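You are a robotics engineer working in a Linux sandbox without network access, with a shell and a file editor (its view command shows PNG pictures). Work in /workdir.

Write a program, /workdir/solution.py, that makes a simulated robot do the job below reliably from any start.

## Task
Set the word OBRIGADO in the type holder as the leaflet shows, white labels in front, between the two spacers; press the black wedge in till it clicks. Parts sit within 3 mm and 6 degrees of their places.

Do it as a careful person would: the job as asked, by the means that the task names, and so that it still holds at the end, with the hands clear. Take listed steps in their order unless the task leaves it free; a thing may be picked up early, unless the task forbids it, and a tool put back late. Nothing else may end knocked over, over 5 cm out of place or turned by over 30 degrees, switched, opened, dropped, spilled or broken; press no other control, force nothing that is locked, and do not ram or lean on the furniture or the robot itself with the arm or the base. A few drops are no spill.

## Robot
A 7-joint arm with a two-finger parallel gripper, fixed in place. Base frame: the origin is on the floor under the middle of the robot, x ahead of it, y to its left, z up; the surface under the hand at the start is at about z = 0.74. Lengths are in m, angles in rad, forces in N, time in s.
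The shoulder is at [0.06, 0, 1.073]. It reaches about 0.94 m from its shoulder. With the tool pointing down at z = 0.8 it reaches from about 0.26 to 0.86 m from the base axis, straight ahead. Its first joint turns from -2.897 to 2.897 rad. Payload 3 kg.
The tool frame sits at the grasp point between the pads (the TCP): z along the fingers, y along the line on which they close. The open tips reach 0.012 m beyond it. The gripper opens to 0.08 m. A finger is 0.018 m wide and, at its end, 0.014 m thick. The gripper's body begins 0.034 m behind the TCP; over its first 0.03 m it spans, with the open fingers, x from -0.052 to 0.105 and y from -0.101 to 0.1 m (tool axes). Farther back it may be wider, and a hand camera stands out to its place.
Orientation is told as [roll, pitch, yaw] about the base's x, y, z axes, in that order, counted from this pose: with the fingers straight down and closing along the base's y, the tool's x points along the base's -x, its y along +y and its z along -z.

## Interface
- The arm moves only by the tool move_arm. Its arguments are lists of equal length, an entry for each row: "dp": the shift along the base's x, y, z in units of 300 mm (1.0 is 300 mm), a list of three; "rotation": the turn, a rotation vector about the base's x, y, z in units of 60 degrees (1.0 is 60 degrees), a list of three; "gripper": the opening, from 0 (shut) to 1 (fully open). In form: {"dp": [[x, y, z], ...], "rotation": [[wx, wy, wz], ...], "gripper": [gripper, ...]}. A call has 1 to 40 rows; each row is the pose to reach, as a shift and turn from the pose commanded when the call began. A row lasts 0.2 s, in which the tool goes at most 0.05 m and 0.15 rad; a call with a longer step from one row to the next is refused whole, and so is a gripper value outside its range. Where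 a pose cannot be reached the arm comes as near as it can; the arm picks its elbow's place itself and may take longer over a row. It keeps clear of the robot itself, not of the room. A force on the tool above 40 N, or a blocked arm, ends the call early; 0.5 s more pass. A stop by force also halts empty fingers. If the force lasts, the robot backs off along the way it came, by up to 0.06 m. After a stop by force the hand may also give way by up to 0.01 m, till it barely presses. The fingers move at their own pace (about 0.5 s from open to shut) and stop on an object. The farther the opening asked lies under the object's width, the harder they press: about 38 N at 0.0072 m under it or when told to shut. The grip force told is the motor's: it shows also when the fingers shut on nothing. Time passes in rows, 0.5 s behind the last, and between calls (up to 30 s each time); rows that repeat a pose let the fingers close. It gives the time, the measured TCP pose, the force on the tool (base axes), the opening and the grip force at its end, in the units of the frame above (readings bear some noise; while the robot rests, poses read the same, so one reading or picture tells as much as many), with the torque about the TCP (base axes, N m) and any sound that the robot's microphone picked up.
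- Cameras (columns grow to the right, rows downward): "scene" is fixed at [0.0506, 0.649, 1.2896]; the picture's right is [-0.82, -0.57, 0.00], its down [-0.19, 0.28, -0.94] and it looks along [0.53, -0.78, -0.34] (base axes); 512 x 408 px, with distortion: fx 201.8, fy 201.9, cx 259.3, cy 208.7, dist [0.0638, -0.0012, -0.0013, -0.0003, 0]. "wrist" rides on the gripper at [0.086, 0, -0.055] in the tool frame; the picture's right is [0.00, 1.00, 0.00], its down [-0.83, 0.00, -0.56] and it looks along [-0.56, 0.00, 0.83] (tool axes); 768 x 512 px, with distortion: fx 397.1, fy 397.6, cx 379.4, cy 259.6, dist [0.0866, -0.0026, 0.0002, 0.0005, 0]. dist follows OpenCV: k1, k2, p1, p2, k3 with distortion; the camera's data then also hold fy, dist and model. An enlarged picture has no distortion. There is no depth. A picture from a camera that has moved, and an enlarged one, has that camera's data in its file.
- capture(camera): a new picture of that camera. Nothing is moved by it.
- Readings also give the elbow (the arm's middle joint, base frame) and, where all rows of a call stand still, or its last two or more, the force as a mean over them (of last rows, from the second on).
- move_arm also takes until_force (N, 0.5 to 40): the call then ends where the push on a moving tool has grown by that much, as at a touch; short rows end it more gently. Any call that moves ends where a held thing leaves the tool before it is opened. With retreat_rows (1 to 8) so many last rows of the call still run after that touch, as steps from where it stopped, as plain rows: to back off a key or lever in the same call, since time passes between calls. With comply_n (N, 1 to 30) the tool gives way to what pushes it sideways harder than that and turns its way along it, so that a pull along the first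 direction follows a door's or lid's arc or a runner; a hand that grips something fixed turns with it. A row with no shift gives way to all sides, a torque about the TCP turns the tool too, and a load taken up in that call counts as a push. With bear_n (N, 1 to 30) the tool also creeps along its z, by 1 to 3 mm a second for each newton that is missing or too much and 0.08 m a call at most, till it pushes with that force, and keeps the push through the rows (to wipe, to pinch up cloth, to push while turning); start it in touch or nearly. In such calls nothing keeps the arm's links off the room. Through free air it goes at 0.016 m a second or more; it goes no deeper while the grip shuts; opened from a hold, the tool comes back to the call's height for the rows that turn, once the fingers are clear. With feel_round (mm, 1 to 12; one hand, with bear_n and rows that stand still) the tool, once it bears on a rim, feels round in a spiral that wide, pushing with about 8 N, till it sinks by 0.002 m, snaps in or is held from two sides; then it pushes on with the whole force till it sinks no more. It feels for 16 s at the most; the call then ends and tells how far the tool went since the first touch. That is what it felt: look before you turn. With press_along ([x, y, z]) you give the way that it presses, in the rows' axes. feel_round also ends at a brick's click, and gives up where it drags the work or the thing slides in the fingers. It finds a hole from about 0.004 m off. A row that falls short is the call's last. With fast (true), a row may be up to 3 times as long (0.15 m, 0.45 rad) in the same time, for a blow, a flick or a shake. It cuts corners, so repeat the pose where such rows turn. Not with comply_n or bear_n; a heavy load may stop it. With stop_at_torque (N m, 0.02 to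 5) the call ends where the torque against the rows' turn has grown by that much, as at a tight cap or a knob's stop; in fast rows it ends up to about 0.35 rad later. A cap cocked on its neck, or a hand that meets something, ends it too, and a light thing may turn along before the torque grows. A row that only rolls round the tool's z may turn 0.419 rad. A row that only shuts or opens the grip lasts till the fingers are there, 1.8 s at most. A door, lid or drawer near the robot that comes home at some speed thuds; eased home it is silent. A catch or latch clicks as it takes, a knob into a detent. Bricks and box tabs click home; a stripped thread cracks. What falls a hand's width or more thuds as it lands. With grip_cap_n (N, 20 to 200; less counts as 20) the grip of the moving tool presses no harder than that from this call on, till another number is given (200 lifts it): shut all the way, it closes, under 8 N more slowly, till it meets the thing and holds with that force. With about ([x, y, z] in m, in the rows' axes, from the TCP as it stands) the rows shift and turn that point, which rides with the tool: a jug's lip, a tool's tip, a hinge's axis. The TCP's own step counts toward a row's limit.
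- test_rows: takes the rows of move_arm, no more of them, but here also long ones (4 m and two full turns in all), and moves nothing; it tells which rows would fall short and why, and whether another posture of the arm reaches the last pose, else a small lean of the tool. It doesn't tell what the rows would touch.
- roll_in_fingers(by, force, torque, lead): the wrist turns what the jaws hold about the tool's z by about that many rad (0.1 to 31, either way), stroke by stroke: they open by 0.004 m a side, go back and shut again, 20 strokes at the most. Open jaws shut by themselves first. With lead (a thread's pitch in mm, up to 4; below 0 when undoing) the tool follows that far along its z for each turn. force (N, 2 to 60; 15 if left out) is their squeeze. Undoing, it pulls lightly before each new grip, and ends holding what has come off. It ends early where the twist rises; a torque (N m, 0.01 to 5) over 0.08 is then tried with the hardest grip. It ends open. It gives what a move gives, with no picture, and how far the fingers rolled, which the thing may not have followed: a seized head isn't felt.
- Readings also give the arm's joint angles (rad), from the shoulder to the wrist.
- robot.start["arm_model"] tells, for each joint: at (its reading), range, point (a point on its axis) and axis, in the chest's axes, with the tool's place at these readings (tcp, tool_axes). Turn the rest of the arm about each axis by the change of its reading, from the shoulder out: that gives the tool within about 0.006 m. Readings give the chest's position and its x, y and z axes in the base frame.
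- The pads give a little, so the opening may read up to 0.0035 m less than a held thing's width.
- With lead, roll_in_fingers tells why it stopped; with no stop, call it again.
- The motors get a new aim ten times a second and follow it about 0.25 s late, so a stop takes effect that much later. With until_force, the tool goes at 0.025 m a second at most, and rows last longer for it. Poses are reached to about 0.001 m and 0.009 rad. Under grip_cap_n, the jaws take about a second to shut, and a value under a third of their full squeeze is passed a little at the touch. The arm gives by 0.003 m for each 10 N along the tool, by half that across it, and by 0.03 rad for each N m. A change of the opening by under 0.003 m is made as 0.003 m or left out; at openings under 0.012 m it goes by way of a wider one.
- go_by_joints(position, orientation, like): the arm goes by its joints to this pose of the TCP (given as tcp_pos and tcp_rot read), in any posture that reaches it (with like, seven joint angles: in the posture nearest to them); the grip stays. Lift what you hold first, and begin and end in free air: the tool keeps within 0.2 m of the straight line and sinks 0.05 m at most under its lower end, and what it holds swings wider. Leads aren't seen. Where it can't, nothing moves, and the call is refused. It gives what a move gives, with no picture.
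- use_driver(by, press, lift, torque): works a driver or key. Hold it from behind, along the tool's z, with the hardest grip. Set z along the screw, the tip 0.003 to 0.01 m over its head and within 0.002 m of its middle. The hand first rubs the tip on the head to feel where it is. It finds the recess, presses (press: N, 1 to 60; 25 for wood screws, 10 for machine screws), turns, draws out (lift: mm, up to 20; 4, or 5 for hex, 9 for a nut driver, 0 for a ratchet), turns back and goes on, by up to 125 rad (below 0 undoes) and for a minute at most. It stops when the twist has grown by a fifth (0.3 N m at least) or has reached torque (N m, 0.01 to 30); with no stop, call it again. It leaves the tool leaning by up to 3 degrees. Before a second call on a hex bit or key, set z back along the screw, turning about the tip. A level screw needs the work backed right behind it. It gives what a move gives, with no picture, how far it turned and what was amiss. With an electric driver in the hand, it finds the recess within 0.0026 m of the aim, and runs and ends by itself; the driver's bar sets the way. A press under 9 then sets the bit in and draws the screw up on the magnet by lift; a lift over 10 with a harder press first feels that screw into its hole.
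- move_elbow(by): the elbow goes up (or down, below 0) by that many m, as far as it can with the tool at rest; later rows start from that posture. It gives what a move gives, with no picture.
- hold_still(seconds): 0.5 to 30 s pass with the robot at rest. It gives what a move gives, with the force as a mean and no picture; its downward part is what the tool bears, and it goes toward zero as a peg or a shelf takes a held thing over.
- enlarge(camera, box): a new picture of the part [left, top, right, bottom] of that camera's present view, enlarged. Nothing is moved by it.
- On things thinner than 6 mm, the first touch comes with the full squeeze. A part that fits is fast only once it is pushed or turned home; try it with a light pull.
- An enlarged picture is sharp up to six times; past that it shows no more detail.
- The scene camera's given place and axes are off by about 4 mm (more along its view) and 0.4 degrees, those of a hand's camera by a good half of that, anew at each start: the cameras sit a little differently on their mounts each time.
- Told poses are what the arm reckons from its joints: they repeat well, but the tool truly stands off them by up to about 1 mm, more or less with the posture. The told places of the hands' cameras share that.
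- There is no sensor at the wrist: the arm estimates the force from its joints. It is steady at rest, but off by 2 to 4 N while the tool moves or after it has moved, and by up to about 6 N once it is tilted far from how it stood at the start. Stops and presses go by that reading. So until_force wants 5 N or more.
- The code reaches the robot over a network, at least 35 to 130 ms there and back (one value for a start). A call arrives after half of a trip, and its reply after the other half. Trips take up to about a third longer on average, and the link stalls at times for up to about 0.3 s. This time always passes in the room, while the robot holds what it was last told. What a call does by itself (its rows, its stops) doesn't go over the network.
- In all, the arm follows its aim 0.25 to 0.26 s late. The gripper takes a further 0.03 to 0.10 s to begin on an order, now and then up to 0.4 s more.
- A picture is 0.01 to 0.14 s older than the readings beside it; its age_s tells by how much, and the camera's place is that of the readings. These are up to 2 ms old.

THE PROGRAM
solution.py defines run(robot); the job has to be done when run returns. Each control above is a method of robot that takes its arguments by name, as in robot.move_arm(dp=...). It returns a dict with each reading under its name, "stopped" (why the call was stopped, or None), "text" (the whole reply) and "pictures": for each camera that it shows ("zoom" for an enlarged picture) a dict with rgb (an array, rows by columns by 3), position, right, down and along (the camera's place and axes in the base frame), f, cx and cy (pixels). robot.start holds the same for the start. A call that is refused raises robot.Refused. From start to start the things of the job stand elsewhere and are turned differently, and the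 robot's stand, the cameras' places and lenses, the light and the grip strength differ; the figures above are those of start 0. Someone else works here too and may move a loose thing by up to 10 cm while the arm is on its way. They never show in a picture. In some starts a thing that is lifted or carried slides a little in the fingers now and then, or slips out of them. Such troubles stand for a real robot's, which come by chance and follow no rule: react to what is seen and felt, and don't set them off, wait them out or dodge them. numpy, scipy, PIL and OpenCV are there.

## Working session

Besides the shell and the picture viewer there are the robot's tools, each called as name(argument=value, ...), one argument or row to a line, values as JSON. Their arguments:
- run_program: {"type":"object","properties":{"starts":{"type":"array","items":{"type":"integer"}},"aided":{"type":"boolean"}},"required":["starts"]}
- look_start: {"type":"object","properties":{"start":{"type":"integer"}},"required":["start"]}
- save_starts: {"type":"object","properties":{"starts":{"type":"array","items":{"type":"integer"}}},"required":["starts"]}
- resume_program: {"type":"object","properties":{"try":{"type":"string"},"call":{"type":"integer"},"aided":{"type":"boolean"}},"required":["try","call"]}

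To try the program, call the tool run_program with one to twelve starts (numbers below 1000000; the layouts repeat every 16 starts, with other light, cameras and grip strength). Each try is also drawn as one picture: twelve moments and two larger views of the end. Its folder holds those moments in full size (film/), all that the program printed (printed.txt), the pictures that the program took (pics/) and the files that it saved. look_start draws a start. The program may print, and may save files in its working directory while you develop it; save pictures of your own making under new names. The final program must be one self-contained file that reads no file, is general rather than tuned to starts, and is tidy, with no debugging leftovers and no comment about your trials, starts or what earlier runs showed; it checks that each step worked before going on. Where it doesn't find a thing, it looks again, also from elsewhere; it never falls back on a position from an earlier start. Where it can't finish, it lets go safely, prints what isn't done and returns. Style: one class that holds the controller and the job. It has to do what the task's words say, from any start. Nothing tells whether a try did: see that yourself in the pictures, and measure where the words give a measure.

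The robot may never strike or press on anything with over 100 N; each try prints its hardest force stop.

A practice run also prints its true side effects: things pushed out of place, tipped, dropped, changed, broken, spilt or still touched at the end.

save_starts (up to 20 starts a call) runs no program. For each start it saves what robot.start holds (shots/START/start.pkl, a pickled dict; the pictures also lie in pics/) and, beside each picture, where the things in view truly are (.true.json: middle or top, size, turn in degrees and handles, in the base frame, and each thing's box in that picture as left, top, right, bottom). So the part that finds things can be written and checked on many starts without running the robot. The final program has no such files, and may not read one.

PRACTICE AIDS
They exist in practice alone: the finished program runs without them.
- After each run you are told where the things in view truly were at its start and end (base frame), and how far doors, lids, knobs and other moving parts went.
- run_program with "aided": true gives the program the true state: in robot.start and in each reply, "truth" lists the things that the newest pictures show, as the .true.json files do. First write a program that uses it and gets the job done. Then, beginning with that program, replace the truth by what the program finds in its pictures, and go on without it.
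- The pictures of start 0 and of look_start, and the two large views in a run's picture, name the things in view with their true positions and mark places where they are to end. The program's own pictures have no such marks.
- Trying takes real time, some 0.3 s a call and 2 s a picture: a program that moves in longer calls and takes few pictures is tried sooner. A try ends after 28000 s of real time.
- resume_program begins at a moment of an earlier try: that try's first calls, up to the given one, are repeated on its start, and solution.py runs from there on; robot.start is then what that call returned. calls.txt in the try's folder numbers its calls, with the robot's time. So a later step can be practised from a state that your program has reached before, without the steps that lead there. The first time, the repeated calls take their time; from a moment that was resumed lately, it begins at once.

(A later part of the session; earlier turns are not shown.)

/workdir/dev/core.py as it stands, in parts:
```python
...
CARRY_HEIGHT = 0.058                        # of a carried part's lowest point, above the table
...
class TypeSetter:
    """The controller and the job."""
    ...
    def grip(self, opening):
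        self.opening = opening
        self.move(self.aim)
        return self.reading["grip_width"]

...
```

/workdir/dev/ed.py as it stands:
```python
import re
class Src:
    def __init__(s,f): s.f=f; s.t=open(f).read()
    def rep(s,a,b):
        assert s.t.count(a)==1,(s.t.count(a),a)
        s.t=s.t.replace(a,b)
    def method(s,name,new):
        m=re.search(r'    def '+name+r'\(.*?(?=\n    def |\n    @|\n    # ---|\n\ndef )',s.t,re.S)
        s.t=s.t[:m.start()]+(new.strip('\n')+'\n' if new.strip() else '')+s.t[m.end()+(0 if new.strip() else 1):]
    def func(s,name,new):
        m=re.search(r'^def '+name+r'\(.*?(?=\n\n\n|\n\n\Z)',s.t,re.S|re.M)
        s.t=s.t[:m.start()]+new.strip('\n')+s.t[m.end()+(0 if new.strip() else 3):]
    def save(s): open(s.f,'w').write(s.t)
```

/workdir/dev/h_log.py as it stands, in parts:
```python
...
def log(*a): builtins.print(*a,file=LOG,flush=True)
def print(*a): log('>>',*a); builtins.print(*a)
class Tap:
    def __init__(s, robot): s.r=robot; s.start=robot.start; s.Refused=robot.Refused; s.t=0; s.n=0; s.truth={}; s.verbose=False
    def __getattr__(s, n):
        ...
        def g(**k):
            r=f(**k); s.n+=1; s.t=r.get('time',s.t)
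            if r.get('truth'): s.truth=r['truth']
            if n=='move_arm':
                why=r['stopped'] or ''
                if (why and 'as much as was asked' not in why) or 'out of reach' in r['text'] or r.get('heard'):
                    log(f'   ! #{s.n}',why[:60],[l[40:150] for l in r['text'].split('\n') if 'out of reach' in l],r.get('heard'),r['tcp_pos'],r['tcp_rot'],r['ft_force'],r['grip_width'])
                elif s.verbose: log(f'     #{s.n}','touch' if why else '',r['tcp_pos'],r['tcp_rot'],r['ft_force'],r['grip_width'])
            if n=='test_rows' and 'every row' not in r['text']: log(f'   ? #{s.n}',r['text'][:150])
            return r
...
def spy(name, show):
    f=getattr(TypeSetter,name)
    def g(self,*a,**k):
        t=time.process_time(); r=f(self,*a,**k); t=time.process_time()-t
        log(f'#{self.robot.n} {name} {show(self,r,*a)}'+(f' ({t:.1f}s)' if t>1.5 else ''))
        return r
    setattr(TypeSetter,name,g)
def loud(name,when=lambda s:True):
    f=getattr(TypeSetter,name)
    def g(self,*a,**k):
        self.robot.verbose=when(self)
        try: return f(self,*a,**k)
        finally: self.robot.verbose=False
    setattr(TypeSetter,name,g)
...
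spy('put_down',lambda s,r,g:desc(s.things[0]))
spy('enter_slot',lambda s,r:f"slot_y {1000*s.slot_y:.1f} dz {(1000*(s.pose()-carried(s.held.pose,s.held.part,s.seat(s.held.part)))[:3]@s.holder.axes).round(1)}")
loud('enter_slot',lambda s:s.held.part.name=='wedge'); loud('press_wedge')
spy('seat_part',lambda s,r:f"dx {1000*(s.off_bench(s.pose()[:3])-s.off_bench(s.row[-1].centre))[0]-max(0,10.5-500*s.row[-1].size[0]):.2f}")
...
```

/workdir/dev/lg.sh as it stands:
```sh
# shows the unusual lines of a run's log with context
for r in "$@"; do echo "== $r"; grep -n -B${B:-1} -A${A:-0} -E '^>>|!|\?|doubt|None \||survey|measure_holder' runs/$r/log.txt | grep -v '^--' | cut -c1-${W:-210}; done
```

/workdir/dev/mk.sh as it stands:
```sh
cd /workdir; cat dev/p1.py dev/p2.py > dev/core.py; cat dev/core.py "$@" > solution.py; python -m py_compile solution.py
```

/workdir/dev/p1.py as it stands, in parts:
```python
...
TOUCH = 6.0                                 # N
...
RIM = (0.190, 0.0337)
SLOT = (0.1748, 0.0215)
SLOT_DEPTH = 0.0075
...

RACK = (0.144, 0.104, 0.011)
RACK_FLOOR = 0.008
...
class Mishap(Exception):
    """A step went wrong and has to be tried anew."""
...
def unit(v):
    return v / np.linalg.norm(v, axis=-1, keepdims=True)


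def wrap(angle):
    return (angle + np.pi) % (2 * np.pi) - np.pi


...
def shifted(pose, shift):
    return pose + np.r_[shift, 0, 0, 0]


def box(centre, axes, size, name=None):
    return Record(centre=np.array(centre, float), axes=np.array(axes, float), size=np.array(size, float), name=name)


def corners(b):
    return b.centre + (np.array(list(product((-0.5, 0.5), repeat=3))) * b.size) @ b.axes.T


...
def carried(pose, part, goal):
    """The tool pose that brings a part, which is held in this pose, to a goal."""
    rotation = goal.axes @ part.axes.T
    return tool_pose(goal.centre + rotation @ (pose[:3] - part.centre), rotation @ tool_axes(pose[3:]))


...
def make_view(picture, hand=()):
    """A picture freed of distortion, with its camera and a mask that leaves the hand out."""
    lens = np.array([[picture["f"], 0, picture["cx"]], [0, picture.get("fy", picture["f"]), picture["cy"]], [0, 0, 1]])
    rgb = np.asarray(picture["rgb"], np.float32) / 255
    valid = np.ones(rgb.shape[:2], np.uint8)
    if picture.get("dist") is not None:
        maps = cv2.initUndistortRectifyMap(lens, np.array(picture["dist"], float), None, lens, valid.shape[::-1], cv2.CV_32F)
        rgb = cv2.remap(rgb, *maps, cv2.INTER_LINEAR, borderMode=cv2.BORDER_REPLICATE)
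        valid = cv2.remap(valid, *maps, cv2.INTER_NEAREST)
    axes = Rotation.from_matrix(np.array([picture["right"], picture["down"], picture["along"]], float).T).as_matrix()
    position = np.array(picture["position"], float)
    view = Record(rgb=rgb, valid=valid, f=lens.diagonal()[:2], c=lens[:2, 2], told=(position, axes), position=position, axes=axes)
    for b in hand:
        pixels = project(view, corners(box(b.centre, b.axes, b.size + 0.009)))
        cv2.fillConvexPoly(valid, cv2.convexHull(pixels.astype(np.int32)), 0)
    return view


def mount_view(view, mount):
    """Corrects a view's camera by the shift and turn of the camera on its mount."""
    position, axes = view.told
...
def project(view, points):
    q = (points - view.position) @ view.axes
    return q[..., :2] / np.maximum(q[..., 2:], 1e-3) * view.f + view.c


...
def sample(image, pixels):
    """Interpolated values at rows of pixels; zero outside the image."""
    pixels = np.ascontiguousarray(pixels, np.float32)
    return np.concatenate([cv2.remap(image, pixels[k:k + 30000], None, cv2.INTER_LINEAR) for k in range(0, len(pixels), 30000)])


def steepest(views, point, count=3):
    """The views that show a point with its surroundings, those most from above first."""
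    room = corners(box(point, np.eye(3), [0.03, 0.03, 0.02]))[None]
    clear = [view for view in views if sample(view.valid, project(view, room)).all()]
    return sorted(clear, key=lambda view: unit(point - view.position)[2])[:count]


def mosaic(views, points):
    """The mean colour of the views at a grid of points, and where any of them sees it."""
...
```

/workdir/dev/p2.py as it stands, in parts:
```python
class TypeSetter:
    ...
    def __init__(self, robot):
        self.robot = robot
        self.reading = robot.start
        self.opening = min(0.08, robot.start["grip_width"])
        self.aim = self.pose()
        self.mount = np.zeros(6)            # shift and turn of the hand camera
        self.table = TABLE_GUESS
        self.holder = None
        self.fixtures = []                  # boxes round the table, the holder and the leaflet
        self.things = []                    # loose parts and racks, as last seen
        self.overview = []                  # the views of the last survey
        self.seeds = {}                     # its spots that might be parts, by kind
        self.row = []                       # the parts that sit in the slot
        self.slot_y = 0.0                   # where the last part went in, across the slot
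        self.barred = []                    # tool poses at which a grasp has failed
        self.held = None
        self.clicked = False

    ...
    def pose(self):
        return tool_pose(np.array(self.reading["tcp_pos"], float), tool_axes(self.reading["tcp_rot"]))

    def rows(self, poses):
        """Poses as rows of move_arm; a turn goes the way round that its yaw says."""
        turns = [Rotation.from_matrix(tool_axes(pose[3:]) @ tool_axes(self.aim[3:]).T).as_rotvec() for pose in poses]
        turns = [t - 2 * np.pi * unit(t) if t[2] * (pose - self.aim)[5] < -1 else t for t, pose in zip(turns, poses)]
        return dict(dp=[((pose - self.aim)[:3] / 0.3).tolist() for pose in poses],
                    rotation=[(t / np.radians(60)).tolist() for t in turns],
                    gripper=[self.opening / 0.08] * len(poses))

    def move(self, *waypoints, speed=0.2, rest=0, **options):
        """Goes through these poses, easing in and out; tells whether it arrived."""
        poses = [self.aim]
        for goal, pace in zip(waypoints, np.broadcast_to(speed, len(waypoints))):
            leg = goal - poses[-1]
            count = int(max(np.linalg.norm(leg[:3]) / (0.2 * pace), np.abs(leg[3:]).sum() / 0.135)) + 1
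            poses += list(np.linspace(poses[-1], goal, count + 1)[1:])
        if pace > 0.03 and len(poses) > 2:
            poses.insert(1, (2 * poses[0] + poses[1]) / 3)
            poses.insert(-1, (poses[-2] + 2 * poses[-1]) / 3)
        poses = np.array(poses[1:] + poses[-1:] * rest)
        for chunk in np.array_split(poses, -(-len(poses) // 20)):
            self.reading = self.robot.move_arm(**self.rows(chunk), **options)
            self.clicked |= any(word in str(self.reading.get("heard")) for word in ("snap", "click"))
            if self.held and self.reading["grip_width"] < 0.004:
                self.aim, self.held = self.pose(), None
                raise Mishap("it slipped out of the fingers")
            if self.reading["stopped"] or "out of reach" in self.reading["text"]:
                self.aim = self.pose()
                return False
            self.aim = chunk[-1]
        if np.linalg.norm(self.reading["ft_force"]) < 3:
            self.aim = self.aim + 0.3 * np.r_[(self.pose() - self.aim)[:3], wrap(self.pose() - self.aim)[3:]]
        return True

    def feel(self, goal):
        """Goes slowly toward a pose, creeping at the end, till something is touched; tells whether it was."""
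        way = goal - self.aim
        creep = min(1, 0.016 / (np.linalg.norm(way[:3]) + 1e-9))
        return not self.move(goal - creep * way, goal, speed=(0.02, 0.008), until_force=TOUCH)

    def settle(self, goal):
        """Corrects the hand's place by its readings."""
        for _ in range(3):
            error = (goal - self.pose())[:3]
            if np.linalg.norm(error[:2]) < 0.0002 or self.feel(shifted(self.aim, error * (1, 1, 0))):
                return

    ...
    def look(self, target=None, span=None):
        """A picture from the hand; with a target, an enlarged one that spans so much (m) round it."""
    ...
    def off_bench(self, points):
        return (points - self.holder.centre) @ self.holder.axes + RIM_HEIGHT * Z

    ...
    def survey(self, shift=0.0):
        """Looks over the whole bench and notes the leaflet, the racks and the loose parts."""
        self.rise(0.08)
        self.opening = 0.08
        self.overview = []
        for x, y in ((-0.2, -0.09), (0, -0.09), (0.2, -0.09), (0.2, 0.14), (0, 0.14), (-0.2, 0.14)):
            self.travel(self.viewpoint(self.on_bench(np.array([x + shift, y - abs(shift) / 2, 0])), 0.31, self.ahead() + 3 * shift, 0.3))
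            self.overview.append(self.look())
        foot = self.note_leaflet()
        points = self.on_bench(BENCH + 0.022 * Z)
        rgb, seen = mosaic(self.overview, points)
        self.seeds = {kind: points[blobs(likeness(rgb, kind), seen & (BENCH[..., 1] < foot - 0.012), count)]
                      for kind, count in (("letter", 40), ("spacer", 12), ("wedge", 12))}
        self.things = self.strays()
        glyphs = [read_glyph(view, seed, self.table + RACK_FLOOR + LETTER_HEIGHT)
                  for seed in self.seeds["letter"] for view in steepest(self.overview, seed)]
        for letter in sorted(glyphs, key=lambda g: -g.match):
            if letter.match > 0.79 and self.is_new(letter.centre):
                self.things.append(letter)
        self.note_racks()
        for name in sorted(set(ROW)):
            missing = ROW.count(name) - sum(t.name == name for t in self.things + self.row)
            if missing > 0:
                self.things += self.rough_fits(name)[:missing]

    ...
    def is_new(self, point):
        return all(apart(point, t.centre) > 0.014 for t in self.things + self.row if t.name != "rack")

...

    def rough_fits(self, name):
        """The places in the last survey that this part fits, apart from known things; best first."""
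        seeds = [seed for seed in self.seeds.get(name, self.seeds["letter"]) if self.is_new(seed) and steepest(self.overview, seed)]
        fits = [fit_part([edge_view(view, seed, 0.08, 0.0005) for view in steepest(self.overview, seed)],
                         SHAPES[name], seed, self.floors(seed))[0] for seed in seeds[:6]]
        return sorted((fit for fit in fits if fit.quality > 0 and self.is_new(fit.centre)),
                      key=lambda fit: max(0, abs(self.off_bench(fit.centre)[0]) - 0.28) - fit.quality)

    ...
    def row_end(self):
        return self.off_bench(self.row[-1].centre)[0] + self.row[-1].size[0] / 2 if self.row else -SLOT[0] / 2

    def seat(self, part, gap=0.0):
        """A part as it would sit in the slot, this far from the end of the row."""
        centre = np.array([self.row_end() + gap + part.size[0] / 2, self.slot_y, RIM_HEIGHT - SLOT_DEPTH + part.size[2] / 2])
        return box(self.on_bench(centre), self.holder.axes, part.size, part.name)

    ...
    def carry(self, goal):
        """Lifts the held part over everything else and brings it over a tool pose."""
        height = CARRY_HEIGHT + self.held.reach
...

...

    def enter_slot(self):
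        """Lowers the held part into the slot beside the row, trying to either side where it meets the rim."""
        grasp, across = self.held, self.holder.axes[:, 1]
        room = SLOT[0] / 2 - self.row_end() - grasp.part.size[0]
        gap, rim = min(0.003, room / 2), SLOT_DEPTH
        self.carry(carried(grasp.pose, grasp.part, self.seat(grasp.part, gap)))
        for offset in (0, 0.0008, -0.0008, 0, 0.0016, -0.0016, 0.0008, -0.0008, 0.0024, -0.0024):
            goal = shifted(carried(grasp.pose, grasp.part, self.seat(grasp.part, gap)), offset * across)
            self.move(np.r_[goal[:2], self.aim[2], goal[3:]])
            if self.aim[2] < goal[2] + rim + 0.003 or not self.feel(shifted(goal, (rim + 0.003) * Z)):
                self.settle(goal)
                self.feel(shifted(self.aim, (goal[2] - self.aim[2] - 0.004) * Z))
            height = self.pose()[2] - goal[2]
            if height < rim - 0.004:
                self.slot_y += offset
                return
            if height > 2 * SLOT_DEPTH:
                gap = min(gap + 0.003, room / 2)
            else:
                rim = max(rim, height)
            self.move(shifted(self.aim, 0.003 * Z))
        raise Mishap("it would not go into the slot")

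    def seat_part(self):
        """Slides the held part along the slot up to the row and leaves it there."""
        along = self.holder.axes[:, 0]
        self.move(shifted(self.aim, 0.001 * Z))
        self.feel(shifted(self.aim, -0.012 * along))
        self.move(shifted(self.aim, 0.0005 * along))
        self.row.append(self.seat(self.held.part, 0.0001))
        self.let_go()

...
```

View /workdir/view/a.png

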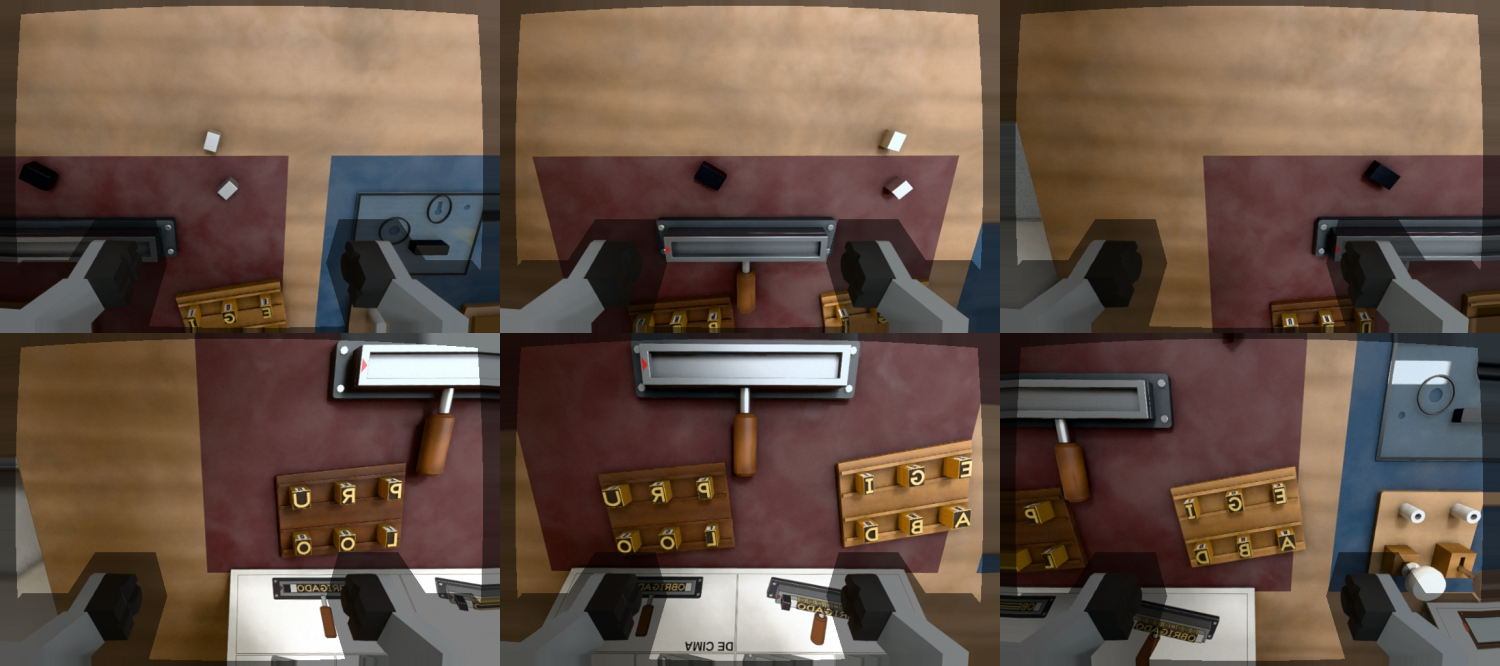

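```bash
cd /workdir && python - <<'E'
exec(open('dev/ed.py').read())
s=Src('dev/p1.py')
s.func('steepest','''
def steepest(views, point, count=3):
    """The views that show most of a point's surroundings, those most from above first."""
    room = corners(box(point, np.eye(3), [0.03, 0.03, 0.02]))[None]
    shown = [sample(view.valid, project(view, room)).sum() for view in views]
    clear = [view for view, n in zip(views, shown) if n == max(shown)]
    return sorted(clear, key=lambda view: unit(point - view.position)[2])[:count]
''')
s.rep('''    for b in hand:
        pixels = project(view, corners(box(b.centre, b.axes, b.size + 0.009)))
        cv2.fillConvexPoly(valid, cv2.convexHull(pixels.astype(np.int32)), 0)
    return view
''','''    for b in hand:
        cv2.fillConvexPoly(valid, silhouette(view, b, 0.009), 0)
    return view


def silhouette(view, b, margin):
    return cv2.convexHull(project(view, corners(box(b.centre, b.axes, b.size + margin))).astype(np.int32))
''')
s.rep('''RACK = (0.144''','''BLANK = (0.35, 0.15, 0.15)                  # a colour that no part has

RACK = (0.144''')
s.save()
s=Src('dev/p2.py')
s.rep('''        if np.linalg.norm(self.reading["ft_force"]) < 3:
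            self.aim = self.aim + 0.3 * np.r_[(self.pose() - self.aim)[:3], wrap(self.pose() - self.aim)[3:]]
''','')
s.method('feel','''
    def feel(self, goal):
        """Goes slowly toward a pose, creeping at the end; tells whether it was stopped twice at one place."""
        for attempt in range(5):
            start, way = self.aim, goal - self.aim
            creep = min(1, 0.016 / (np.linalg.norm(way[:3]) + 1e-9))
            if self.move(goal - creep * way, goal, speed=(0.02, 0.008), until_force=TOUCH):
                return False
            if attempt and np.linalg.norm((self.aim - start)[:3]) < 0.001:
                break
        return True
''')
s.method('settle','''
    def feel_round(self):
        """Lets the held part, which bears on the rim, feel round till it sinks into the slot."""
        self.command([self.aim] * 2, bear_n=9, feel_round=3)
        self.aim = self.pose()
''')
s.rep('''            self.reading = self.robot.move_arm(**self.rows(chunk), **options)
            self.clicked |= any(word in str(self.reading.get("heard")) for word in ("snap", "click"))
            if self.held and self.reading["grip_width"] < 0.004:
                self.aim, self.held = self.pose(), None
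                raise Mishap("it slipped out of the fingers")
            if self.reading["stopped"] or "out of reach" in self.reading["text"]:
                self.aim = self.pose()
                return False
            self.aim = chunk[-1]
        return True
''','''            if not self.command(chunk, **options):
                return False
        return True
''')
s.rep('''    def move(self, *waypoints''','''    def command(self, poses, **options):
        """One call of move_arm; tells whether it ran to its end."""
        self.reading = self.robot.move_arm(**self.rows(poses), **options)
        arrived = not self.reading["stopped"] and "out of reach" not in self.reading["text"]
        self.aim = poses[-1] if arrived else self.pose()
        self.clicked |= any(word in str(self.reading.get("heard")) for word in ("snap", "click"))
        if self.held and self.reading["grip_width"] < 0.004:
            self.held = None
            raise Mishap("it slipped out of the fingers")
        return arrived

    def move(self, *waypoints''')
s.rep('''        for chunk in np.array_split(poses, -(-len(poses) // 20)):
            if not self.command(chunk, **options):
                return False
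        return True
''','''        return all(self.command(chunk, **options) for chunk in np.array_split(poses, -(-len(poses) // 20)))
''')
s.rep('''            self.overview.append(self.look())
''','''            self.overview.append(self.look())
        for view, part in product(self.overview, self.row):
            cv2.fillConvexPoly(view.rgb, silhouette(view, part, 0.002), BLANK)
''')
s.rep('''if self.is_new(seed) and steepest(self.overview, seed)]''','if self.is_new(seed)]')
s.rep('''        return sorted((fit for fit in fits if fit.quality > 0 and self.is_new(fit.centre)),''','''        return sorted((fit for fit in fits if fit.quality > 0 and self.is_new(fit.centre) and self.is_borne(fit)),''')
s.rep('''    def rough_fits(self, name):''','''    def is_borne(self, part):
        """Whether a part lies on the table, on a rack or on the holder."""
        on_holder = np.all(np.abs(self.off_bench(part.centre)[:2]) < np.array(RIM) / 2 + 0.003)
        return on_holder or corners(part)[:, 2].min() < self.table + RACK[2] + 0.005

    def rough_fits(self, name):''')
s.method('enter_slot','''
    def enter_slot(self):
        """Lowers the held part into the slot beside the row, and feels for the slot where it meets the rim."""
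        grasp = self.held
        room = SLOT[0] / 2 - self.row_end() - grasp.part.size[0]
        for gap in (0.0035, 0.0065, 0.005):
            goal = carried(grasp.pose, grasp.part, self.seat(grasp.part, min(gap, gap / 3 + room / 4)))
            self.carry(goal)
            self.feel(shifted(goal, -0.004 * Z))
            first = self.aim[2] - goal[2]
            if 0.003 < first < 2 * SLOT_DEPTH:
                self.feel_round()
            height = self.aim[2] - goal[2]
            if height < max(0.0055, first - 0.005):
                self.slot_y += 0.5 * (self.aim - goal)[:3] @ self.holder.axes[:, 1]
                self.move(np.r_[self.aim[:3] + 0.0007 * Z, goal[3:]])
                return
        raise Mishap("it would not go into the slot")
''')
s.rep('''        self.move(shifted(self.aim, 0.001 * Z))
        self.feel(shifted(self.aim, -0.012 * along))''','''        self.feel(shifted(self.aim, -0.014 * along))''')
s.rep("# where the last part went in, across the slot","# the middle of the slot, from where parts went in")
s.save()
s=Src('dev/h_log.py')
s.rep("'as much as was asked' not in why)","'as much as was asked' not in why and 'it sank' not in why)")
s.rep("loud('enter_slot',lambda s:s.held.part.name=='wedge'); loud('press_wedge')","spy('feel_round',lambda s,r:[l[37:] for l in s.reading['text'].split('\\n') if 'the tool went' in l])\nspy('push',lambda s,r,l:f\"{l} clicked {s.clicked} z {s.pose()[2]:.4f} F {s.reading['ft_force']}\")")
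s.save()
E
sh dev/mk.sh dev/h_log.py
```

```text
(no output)
```

run_program(
  starts=[7,14,12,15,4,10],
  aided=true,
)

```text
start 7: the program ran to its end; ended at 732 s after 446 calls; force stops 0; side effects: none; picture: runs/024_start7/film.png
truly, at the start (base frame, m): type spacer middle [0.518, 0.263, 0.749], turned -107.0 degrees; letter o type middle [0.822, 0.014, 0.76], turned -84.0 degrees; letter b type middle [0.801, 0.288, 0.76], turned -79.0 degrees; letter r type middle [0.766, 0.008, 0.76], turned -84.0 degrees; letter i type middle [0.755, 0.23, 0.76], turned -79.0 degrees; letter g type middle [0.746, 0.278, 0.76], turned -79.0 degrees; letter a type middle [0.792, 0.337, 0.76], turned -79.0 degrees; letter d type middle [0.81, 0.24, 0.76], turned -79.0 degrees; letter o type middle [0.827, -0.035, 0.76], turned -84.0 degrees; type spacer middle [0.574, 0.279, 0.749], turned 45.0 degrees; type wedge middle [0.56, 0.059, 0.748], turned 58.0 degrees; letter u type middle [0.771, -0.04, 0.76], turned -84.0 degrees
truly, at the end (base frame, m): type spacer middle [0.643, 0.18, 0.774], turned -90.0 degrees; letter o type middle [0.643, 0.054, 0.776], turned -90.0 degrees; letter b type middle [0.643, 0.148, 0.776], turned -90.0 degrees; letter r type middle [0.643, 0.133, 0.776], turned -90.0 degrees; letter i type middle [0.643, 0.12, 0.776], turned -90.0 degrees; letter g type middle [0.643, 0.106, 0.776], turned -90.0 degrees; letter a type middle [0.643, 0.088, 0.776], turned -90.0 degrees; letter d type middle [0.643, 0.071, 0.776], turned -90.0 degrees; letter o type middle [0.643, 0.164, 0.776], turned -90.0 degrees; type spacer middle [0.643, 0.038, 0.774], turned 90.0 degrees; type wedge middle [0.643, 0.021, 0.78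], turned -90.0 degrees; letter p type middle [0.761, 0.057, 0.76], turned -84.0 degrees; letter l type middle [0.817, 0.063, 0.76], turned -84.0 degrees; letter u type middle [0.771, -0.04, 0.76], turned -84.0 degrees; dark type rack middle [0.794, 0.011, 0.745], turned -84.0 degrees; light type rack middle [0.771, 0.282, 0.745], turned -79.0 degrees
Part 6: it slipped out of the fingers.
Part 10: it slipped out of the fingers.
The word is set and the wedge is in.

start 14: the program ran to its end; ended at 671 s after 400 calls; force stops 0; side effects: none; picture: runs/024_start14/film.png
truly, at the start (base frame, m): type spacer middle [0.553, 0.144, 0.749], turned -56.0 degrees; letter o type middle [0.819, -0.019, 0.76], turned -101.0 degrees; letter b type middle [0.828, 0.191, 0.76], turned -80.0 degrees; letter r type middle [0.764, -0.008, 0.76], turned -101.0 degrees; letter i type middle [0.781, 0.133, 0.76], turned -80.0 degrees; letter g type middle [0.773, 0.181, 0.76], turned -80.0 degrees; letter a type middle [0.819, 0.239, 0.76], turned -80.0 degrees; letter d type middle [0.837, 0.143, 0.76], turned -80.0 degrees; letter o type middle [0.81, -0.067, 0.76], turned -101.0 degrees; type spacer middle [0.703, 0.156, 0.749], turned -98.0 degrees; type wedge middle [0.731, -0.269, 0.748], turned 171.0 degrees
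truly, at the end (base frame, m): type spacer middle [0.643, -0.012, 0.774], turned -90.0 degrees; letter o type middle [0.643, 0.114, 0.776], turned -90.0 degrees; letter b type middle [0.643, 0.098, 0.776], turned -90.0 degrees; letter r type middle [0.643, 0.083, 0.776], turned -90.0 degrees; letter i type middle [0.643, 0.07, 0.776], turned -90.0 degrees; letter g type middle [0.643, 0.056, 0.776], turned -90.0 degrees; letter a type middle [0.643, 0.038, 0.776], turned -90.0 degrees; letter d type middle [0.643, 0.021, 0.776], turned -90.0 degrees; letter o type middle [0.643, 0.004, 0.776], turned -90.0 degrees; type spacer middle [0.643, 0.13, 0.774], turned -90.0 degrees; type wedge middle [0.643, -0.029, 0.78], turned -90.0 degrees; letter p type middle [0.773, 0.04, 0.76], turned -101.0 degrees; letter u type middle [0.755, -0.056, 0.76], turned -101.0 degrees; dark type rack middle [0.792, -0.013, 0.745], turned -101.0 degrees; letter l type middle [0.828, 0.03, 0.76], turned -101.0 degrees; letter e type middle [0.764, 0.229, 0.76], turned -80.0 degrees
The word is set and the wedge is in.

start 12: the program ran to its end; ended at 530 s after 322 calls; force stops 0; side effects: none; picture: runs/024_start12/film.png
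truly, at the start (base frame, m): type spacer middle [0.518, 0.302, 0.749], turned -86.0 degrees; letter o type middle [0.745, 0.098, 0.76], turned -77.0 degrees; letter b type middle [0.732, 0.378, 0.76], turned -85.0 degrees; letter r type middle [0.691, 0.085, 0.76], turned -77.0 degrees; letter i type middle [0.681, 0.324, 0.76], turned -85.0 degrees; letter g type middle [0.676, 0.373, 0.76], turned -85.0 degrees; letter a type middle [0.728, 0.426, 0.76], turned -85.0 degrees; letter d type middle [0.736, 0.329, 0.76], turned -85.0 degrees; letter o type middle [0.756, 0.05, 0.76], turned -77.0 degrees; type spacer middle [0.512, 0.364, 0.749], turned -66.0 degrees; type wedge middle [0.482, 0.17, 0.748], turned -33.0 degrees; letter u type middle [0.702, 0.037, 0.76], turned -77.0 degrees; letter p type middle [0.679, 0.132, 0.76], turned -77.0 degrees; dark type rack middle [0.718, 0.091, 0.745], turned -77.0 degrees
truly, at the end (base frame, m): type spacer middle [0.593, 0.28, 0.774], turned -90.0 degrees; letter o type middle [0.593, 0.154, 0.776], turned -90.0 degrees; letter b type middle [0.593, 0.248, 0.776], turned -90.0 degrees; letter r type middle [0.593, 0.233, 0.776], turned -90.0 degrees; letter i type middle [0.593, 0.22, 0.776], turned -90.0 degrees; letter g type middle [0.593, 0.206, 0.776], turned -90.0 degrees; letter a type middle [0.593, 0.188, 0.776], turned -90.0 degrees; letter d type middle [0.593, 0.171, 0.776], turned -90.0 degrees; letter o type middle [0.593, 0.264, 0.776], turned -90.0 degrees; type spacer middle [0.593, 0.137, 0.774], turned -90.0 degrees; type wedge middle [0.593, 0.121, 0.78], turned -90.0 degrees; letter p type middle [0.679, 0.132, 0.76], turned -77.0 degrees; letter l type middle [0.734, 0.145, 0.76],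 turned -77.0 degrees; dark type rack middle [0.718, 0.091, 0.745], turned -77.0 degrees; letter u type middle [0.702, 0.037, 0.76], turned -77.0 degrees; light type rack middle [0.704, 0.375, 0.745], turned -85.0 degrees
The word is set and the wedge is in.

start 15: the program ran to its end; ended at 567 s after 350 calls; force stops 0; side effects: none; picture: runs/024_start15/film.png
truly, at the start (base frame, m): type spacer middle [0.626, 0.211, 0.749], turned -95.0 degrees; letter o type middle [0.791, -0.12, 0.76], turned -90.0 degrees; letter b type middle [0.811, 0.13, 0.76], turned -106.0 degrees; letter r type middle [0.737, -0.11, 0.76], turned 3.0 degrees; letter i type middle [0.744, 0.098, 0.76], turned -106.0 degrees; letter g type middle [0.757, 0.145, 0.76], turned -106.0 degrees; letter a type middle [0.825, 0.177, 0.76], turned -106.0 degrees; letter d type middle [0.798, 0.083, 0.76], turned -106.0 degrees; letter o type middle [0.791, -0.169, 0.76], turned -90.0 degrees; type spacer middle [0.563, 0.17, 0.749], turned -127.0 degrees; type wedge middle [0.554, -0.022, 0.748], turned -173.0 degrees
truly, at the end (base frame, m): type spacer middle [0.643, 0.08, 0.774], turned -90.0 degrees; letter o type middle [0.643, -0.047, 0.776], turned -90.0 degrees; letter b type middle [0.643, 0.048, 0.776], turned -90.0 degrees; letter r type middle [0.643, 0.033, 0.776], turned -90.0 degrees; letter i type middle [0.643, 0.02, 0.776], turned -90.0 degrees; letter g type middle [0.643, 0.006, 0.776], turned -90.0 degrees; letter a type middle [0.643, -0.012, 0.776], turned -90.0 degrees; letter d type middle [0.643, -0.03, 0.776], turned -90.0 degrees; letter o type middle [0.643, 0.064, 0.776], turned -90.0 degrees; type spacer middle [0.643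, -0.063, 0.774], turned -90.0 degrees; type wedge middle [0.643, -0.079, 0.78], turned -90.0 degrees; letter p type middle [0.735, -0.071, 0.76], turned -90.0 degrees; letter l type middle [0.791, -0.071, 0.76], turned -90.0 degrees; letter u type middle [0.735, -0.169, 0.76], turned -90.0 degrees; dark type rack middle [0.763, -0.12, 0.745], turned -90.0 degrees; light type rack middle [0.783, 0.138, 0.745], turned -106.0 degrees
The word is set and the wedge is in.

start 4: the program ran to its end; ended at 540 s after 329 calls; force stops 0; side effects: none; picture: runs/024_start4/film.png
truly, at the start (base frame, m): type spacer middle [0.561, 0.208, 0.749], turned -124.0 degrees; letter o type middle [0.766, -0.189, 0.76], turned -79.0 degrees; letter b type middle [0.804, 0.186, 0.76], turned -82.0 degrees; letter r type middle [0.711, -0.2, 0.76], turned -79.0 degrees; letter i type middle [0.756, 0.13, 0.76], turned -82.0 degrees; letter g type middle [0.749, 0.178, 0.76], turned -82.0 degrees; letter a type middle [0.798, 0.234, 0.76], turned -82.0 degrees; letter d type middle [0.811, 0.137, 0.76], turned -82.0 degrees; letter o type middle [0.776, -0.237, 0.76], turned -79.0 degrees; type spacer middle [0.562, 0.129, 0.749], turned -109.0 degrees; type wedge middle [0.541, -0.069, 0.748], turned -109.0 degrees; clear lock plate middle [0.643, 0.415, 0.748], turned -90.0 degrees
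truly, at the end (base frame, m): type spacer middle [0.643, -0.063, 0.774], turned -90.0 degrees; letter o type middle [0.643, 0.064, 0.776], turned -90.0 degrees; letter b type middle [0.643, 0.048, 0.776], turned -90.0 degrees; letter r type middle [0.643, 0.033, 0.776], turned -90.0 degrees; letter i type middle [0.643, 0.02, 0.776], turned -90.0 degrees; letter g type middle [0.643, 0.006, 0.776], turned -90.0 degrees; letter a type middle [0.643, -0.012, 0.776], turned -90.0 degrees; letter d type middle [0.643, -0.03, 0.776], turned -90.0 degrees; letter o type middle [0.643, -0.047, 0.776], turned -90.0 degrees; type spacer middle [0.643, 0.08, 0.774], turned -90.0 degrees; type wedge middle [0.643, -0.079, 0.78], turned -90.0 degrees; letter p type middle [0.701, -0.152, 0.76], turned -79.0 degrees; letter l type middle [0.756, -0.141, 0.76], turned -79.0 degrees; dark type rack middle [0.739, -0.195, 0.745], turned -79.0 degrees; light type rack middle [0.777, 0.182, 0.745], turned -82.0 degrees; letter e type middle [0.742, 0.227, 0.76], turned -82.0 degrees
The word is set and the wedge is in.

start 10: the program ran to its end; ended at 688 s after 418 calls; force stops 1, the hardest at 40 N; side effects: none; picture: runs/024_start10/film.png
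truly, at the start (base frame, m): type spacer middle [0.439, 0.224, 0.749], turned -89.0 degrees; letter o type middle [0.786, -0.056, 0.76], turned -92.0 degrees; letter b type middle [0.769, 0.276, 0.76], turned -105.0 degrees; letter r type middle [0.73, -0.054, 0.76], turned -92.0 degrees; letter i type middle [0.702, 0.243, 0.76], turned -105.0 degrees; letter g type middle [0.715, 0.291, 0.76], turned -105.0 degrees; letter a type middle [0.782, 0.323, 0.76], turned -105.0 degrees; letter d type middle [0.756, 0.229, 0.76], turned -105.0 degrees; letter o type middle [0.784, -0.105, 0.76], turned -92.0 degrees; type spacer middle [0.612, 0.337, 0.749], turned -109.0 degrees; type wedge middle [0.635, -0.059, 0.748], turned -148.0 degrees; letter p type middle [0.731, -0.005, 0.76], turned -92.0 degrees; letter u type middle [0.728, -0.103, 0.76], turned -92.0 degrees
truly, at the end (base frame, m): type spacer middle [0.593, 0.18, 0.774], turned -90.0 degrees; letter o type middle [0.593, 0.054, 0.776], turned -90.0 degrees; letter b type middle [0.593, 0.148, 0.776], turned -90.0 degrees; letter r type middle [0.593, 0.133, 0.776], turned -90.0 degrees; letter i type middle [0.593, 0.12, 0.776], turned -90.0 degrees; letter g type middle [0.593, 0.106, 0.776], turned -90.0 degrees; letter a type middle [0.593, 0.088, 0.776], turned -90.0 degrees; letter d type middle [0.593, 0.071, 0.776], turned -90.0 degrees; letter o type middle [0.593, 0.164, 0.776], turned -90.0 degrees; type spacer middle [0.593, 0.038, 0.774], turned -90.0 degrees; type wedge middle [0.593, 0.021, 0.78], turned -90.0 degrees; letter p type middle [0.731, -0.005, 0.76], turned -92.0 degrees; letter l type middle [0.787, -0.007, 0.76], turned -92.0 degrees; letter u type middle [0.728,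 -0.103, 0.76], turned -92.0 degrees; dark type rack middle [0.758, -0.055, 0.745], turned -92.0 degrees; light type rack middle [0.742, 0.283, 0.745], turned -105.0 degrees
Part 10: it is no longer where it was seen.
The word is set and the wedge is in.
```

```bash
cd /workdir; B=0 A=1 W=190 sh dev/lg.sh 024_start7 024_start10 | grep -v 'note_leaflet\|check_row'; for n in 14 12 15 4; do B=0 W=170 sh dev/lg.sh 024_start$n | grep -v 'survey\|measure_holder\|The word'; done; grep -h feel_round runs/024*/log.txt | cut -d' ' -f3- | tr '\n' ' '
```

```text
== 024_start7
1:#19 measure_holder True [ 0.0027  0.0007  0.0024 -0.0003 -0.0019  0.0023] [0.6418 0.0989 0.7708] -90.07
3:#32 survey U:0.96 R:0.96 O:0.96 G:0.95 P:0.93 O:0.93 A:0.93 E:0.92 D:0.91 L:0.91 I:0.90 B:0.90 rack:0.16[0.794 0.009] rack:0.15[0.774 0.282] spacer:0.24[0.517 0.261] spacer:0.20[0.573 0.27
4-#36 inspect spacer [0.517  0.262  0.7487] yaw 73 up [ 0.  0. -1.] q 0.26 | type spacer d [-1.  -1.  -0.3] yaw -107.0 tilt 0
51:   ! #174 stopped in row 5: the held thing left the tool; the commande [] None [0.7441, 0.2752, 0.82] [0.009, -0.007, 1.742] [-0.4, -0.1, -1.5] 0.0
52:>> Part 6: it slipped out of the fingers.
54:#187 survey U:0.96 O:0.94 A:0.94 L:0.93 P:0.92 G:0.91 E:0.90 D:0.88 rack:0.17[0.793 0.009] rack:0.16[0.772 0.281] spacer:0.20[0.573 0.278] wedge:0.17[0.559 0.058] (5.1s)
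55-#191 inspect G [0.745  0.2738 0.7592] yaw -80 up [0. 0. 1.] q 0.26 | letter g type d [-1.  -2.2 -0.8] yaw -79.0 tilt 0
63:   ? #214 would fall short: row 7, 8 (row 7: the arm is stretched; short by 0.013 m and 0.0 rad; no clear posture reaches the last pose from here; it does with 
64:   ? #215 would fall short: row 8 (row 8: the arm is stretched; short by 0.013 m and 0.0 rad; another posture of the arm reaches the last pose)
65:   ? #216 would fall short: row 8 (row 8: the arm is stretched; short by 0.013 m and 0.0 rad; another posture of the arm reaches the last pose)
66-#217 plan [ 0.791  0.335  0.77   0.     0.    -1.404] open 0.034 goal [ 0.502  0.099  0.762  0.     0.    -1.376]
105:   ! #344 stopped in row 1: the held thing left the tool; the commande [] None [0.5715, 0.2707, 0.819] [0.004, 0.0, 0.822] [0.2, 1.5, -1.0] 0.0
106:>> Part 10: it slipped out of the fingers.
108:#357 survey U:0.95 L:0.94 P:0.93 E:0.87 rack:0.19[0.794 0.009] rack:0.21[0.771 0.281] spacer:0.20[0.571 0.278] wedge:0.18[0.559 0.058] (4.7s)
109-#361 inspect spacer [0.5713 0.2779 0.7487] yaw -134 up [ 0. -0. -1.] q 0.25 | type spacer d [-1.7 -1.1 -1.3] yaw 46.0 tilt 0
131:   ! #436  [] snap [0.6422, 0.0187, 0.7933] [0.002, 0.004, 1.572] [-0.1, 3.3, 8.7] 0.0196
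132-#436 push 14 clicked True z 0.7933 F [-0.1, 3.3, 8.7]
135:>> The word is set and the wedge is in.
136-cpu 30
== 024_start10
1:#18 measure_holder True [ 0.      0.0004 -0.0047 -0.0081 -0.0009  0.0044] [0.5922 0.1014 0.7714] -90.01
3:#31 survey P:0.95 B:0.94 G:0.94 D:0.94 I:0.93 A:0.93 R:0.93 L:0.92 O:0.92 U:0.92 E:0.89 O:0.87 rack:0.22[ 0.757 -0.054] rack:0.19[0.742 0.285] spacer:0.27[0.438 0.225] spacer:0.23[0.611 0.
4-#35 inspect spacer [0.4379 0.2248 0.7497] yaw 91 up [-0.  0. -1.] q 0.35 | type spacer d [-1.1  0.8  0.7] yaw -89.0 tilt 0
80:   ! #275 stopped in row 8: the force on the tool passed its limit at  [] None [0.4522, 0.1019, 0.7632] [0.002, -0.005, 0.217] [1.3, -0.2, 1.1] 0.0172
81-#278 put_down O [0.4526 0.1018 0.7519] yaw -77 up [-0. -0.  1.] q 0.00
92:>> Part 10: it is no longer where it was seen.
94:#320 survey P:0.94 U:0.93 L:0.92 E:0.84 rack:0.24[ 0.756 -0.054] rack:0.20[0.741 0.285] spacer:0.23[0.546 0.328] wedge:0.18[ 0.634 -0.057] (5.0s)
95-#324 inspect spacer [0.5461 0.3281 0.7497] yaw -109 up [0. 0. 1.] q 0.26 | type spacer d [-0.9  1.1 -0.3] yaw -109.0 tilt 0
118:   ! #414  [] snap [0.5921, 0.0235, 0.8086] [-0.002, 0.002, 1.573] [-4.7, 1.0, 23.7] 0.0
119-#414 push 38 clicked True z 0.8086 F [-4.7, 1.0, 23.7]
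121:>> The word is set and the wedge is in.
122-cpu 25
== 024_start14
90:#313 inspect (wedge) None | clear lock plate d [12.6 11.3  9.2] yaw -90.0 tilt 0
110:   ! #396  [] snap [0.6437, -0.0296, 0.8083] [0.0, 0.003, 1.571] [-7.8, -1.1, 14.5] 0.0
== 024_start12
90:   ! #312  [] snap [0.5928, 0.1195, 0.7947] [-0.002, 0.005, 1.56] [-3.2, -0.2, 11.5] 0.0196
== 024_start15
98:   ! #346  [] snap [0.6431, -0.078, 0.8091] [-0.005, 0.0, 1.564] [-8.4, 0.5, 21.6] 0.0
== 024_start4
90:   ! #325  [] snap [0.6424, -0.0795, 0.8073] [0.005, 0.004, 1.571] [-7.2, 1.6, 16.4] 0.0
['[-0.001, -0.0025, 0.0002]'] ['[-0.0003, -0.0006, -0.007]'] ['[-0.0008, -0.0015, 0.0001]'] ['[0.002, 0.0007, -0.0068]'] ['[-0.0006, 0.0003, -0.0071]'] ['[0.0016, 0.0009, -0.0081]'] ['[-0.0013, 0.0008, -0.0067]'] ['[-0.0008, -0.0001, -0.0071]'] ['[0.0021, -0.0008, -0.008]'] ['[-0.001, 0.0004, 0.0001]'] 
```

```bash
cd /workdir && grep -h -B2 -A2 -E 'feel_round.*0\.000[12]\]' runs/024*/log.txt | cut -c1-120; cat > dev/h_drop.py <<'E'


RNG=np.random.default_rng(int(time.time()*1000)%100000); DROPPED=set(); P_DROP=0.65
_carry=TypeSetter.carry
def carry(self,goal):
    key=(len(self.row),)
    if key not in DROPPED and RNG.random()<P_DROP:
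        DROPPED.add(key); h=CARRY_HEIGHT+self.held.reach
        top=np.r_[self.aim[:2],self.table+h,self.aim[3:]]; end=np.r_[goal[:2],self.table+h,goal[3:]]
        u=RNG.uniform(-0.3,1.05)
        if u<0: self.move(self.aim+(top-self.aim)*(1+u/0.4),speed=0.12)
        else:
            self.move(top,speed=0.12); p=top+(end-top)*min(u,1); d=unit((end-top)[:3]+1e-9)*0.03*(u<0.9)
            self.move(shifted(p,-d*min(1,u*4)),speed=0.15)
            r=self.rows([shifted(self.aim,d*k) for k in (1,2)]); r['gripper']=[0.5,0.5]; self.reading=self.robot.move_arm(**r); self.aim=shifted(self.aim,2*d)
        self.held=None; self.grip(0.04); log('   ! DROP',round(u,2),self.off_bench(self.aim[:3]).round(3))
        raise Mishap('injected drop')
    _carry(self,goal)
TypeSetter.carry=carry
E
python - <<'E'
exec(open('/workdir/dev/ed.py').read())
s=Src('/workdir/dev/h_log.py')
s.rep("def print(*a): log('>>',*a); builtins.print(*a)","def print(*a):\n    log('>>',*a)\n    if not str(a[0]).startswith('Part'): builtins.print(*a)")
s.save()
E
sh dev/mk.sh dev/h_log.py dev/h_drop.py;  cp dev/core.py dev/core_ok2.py
```

```text
#245 still_there True q 0.30 [ 0.1 -0.1  0. ]
#248 pick w 0.0191 of 0.0200
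#253 feel_round ['[-0.001, -0.0025, 0.0002]']
#254 enter_slot slot_y -0.1 dz [ 5.4 -0.1  1.5]
#259 seat_part dx -1.12
--
#246 still_there True q 0.27 [-0.1 -0.7  0. ]
#249 pick w 0.0195 of 0.0200
#254 feel_round ['[-0.0008, -0.0015, 0.0001]']
#255 enter_slot slot_y -0.2 dz [ 4.8 -0.4  0.8]
#260 seat_part dx -0.33
--
#102 still_there True q 0.25 [-0.  -0.2  0. ]
#105 pick w 0.0192 of 0.0200
#110 feel_round ['[-0.001, 0.0004, 0.0001]']
#111 enter_slot slot_y -0.1 dz [ 3.1 -0.4  1.1]
#116 seat_part dx -0.10
```

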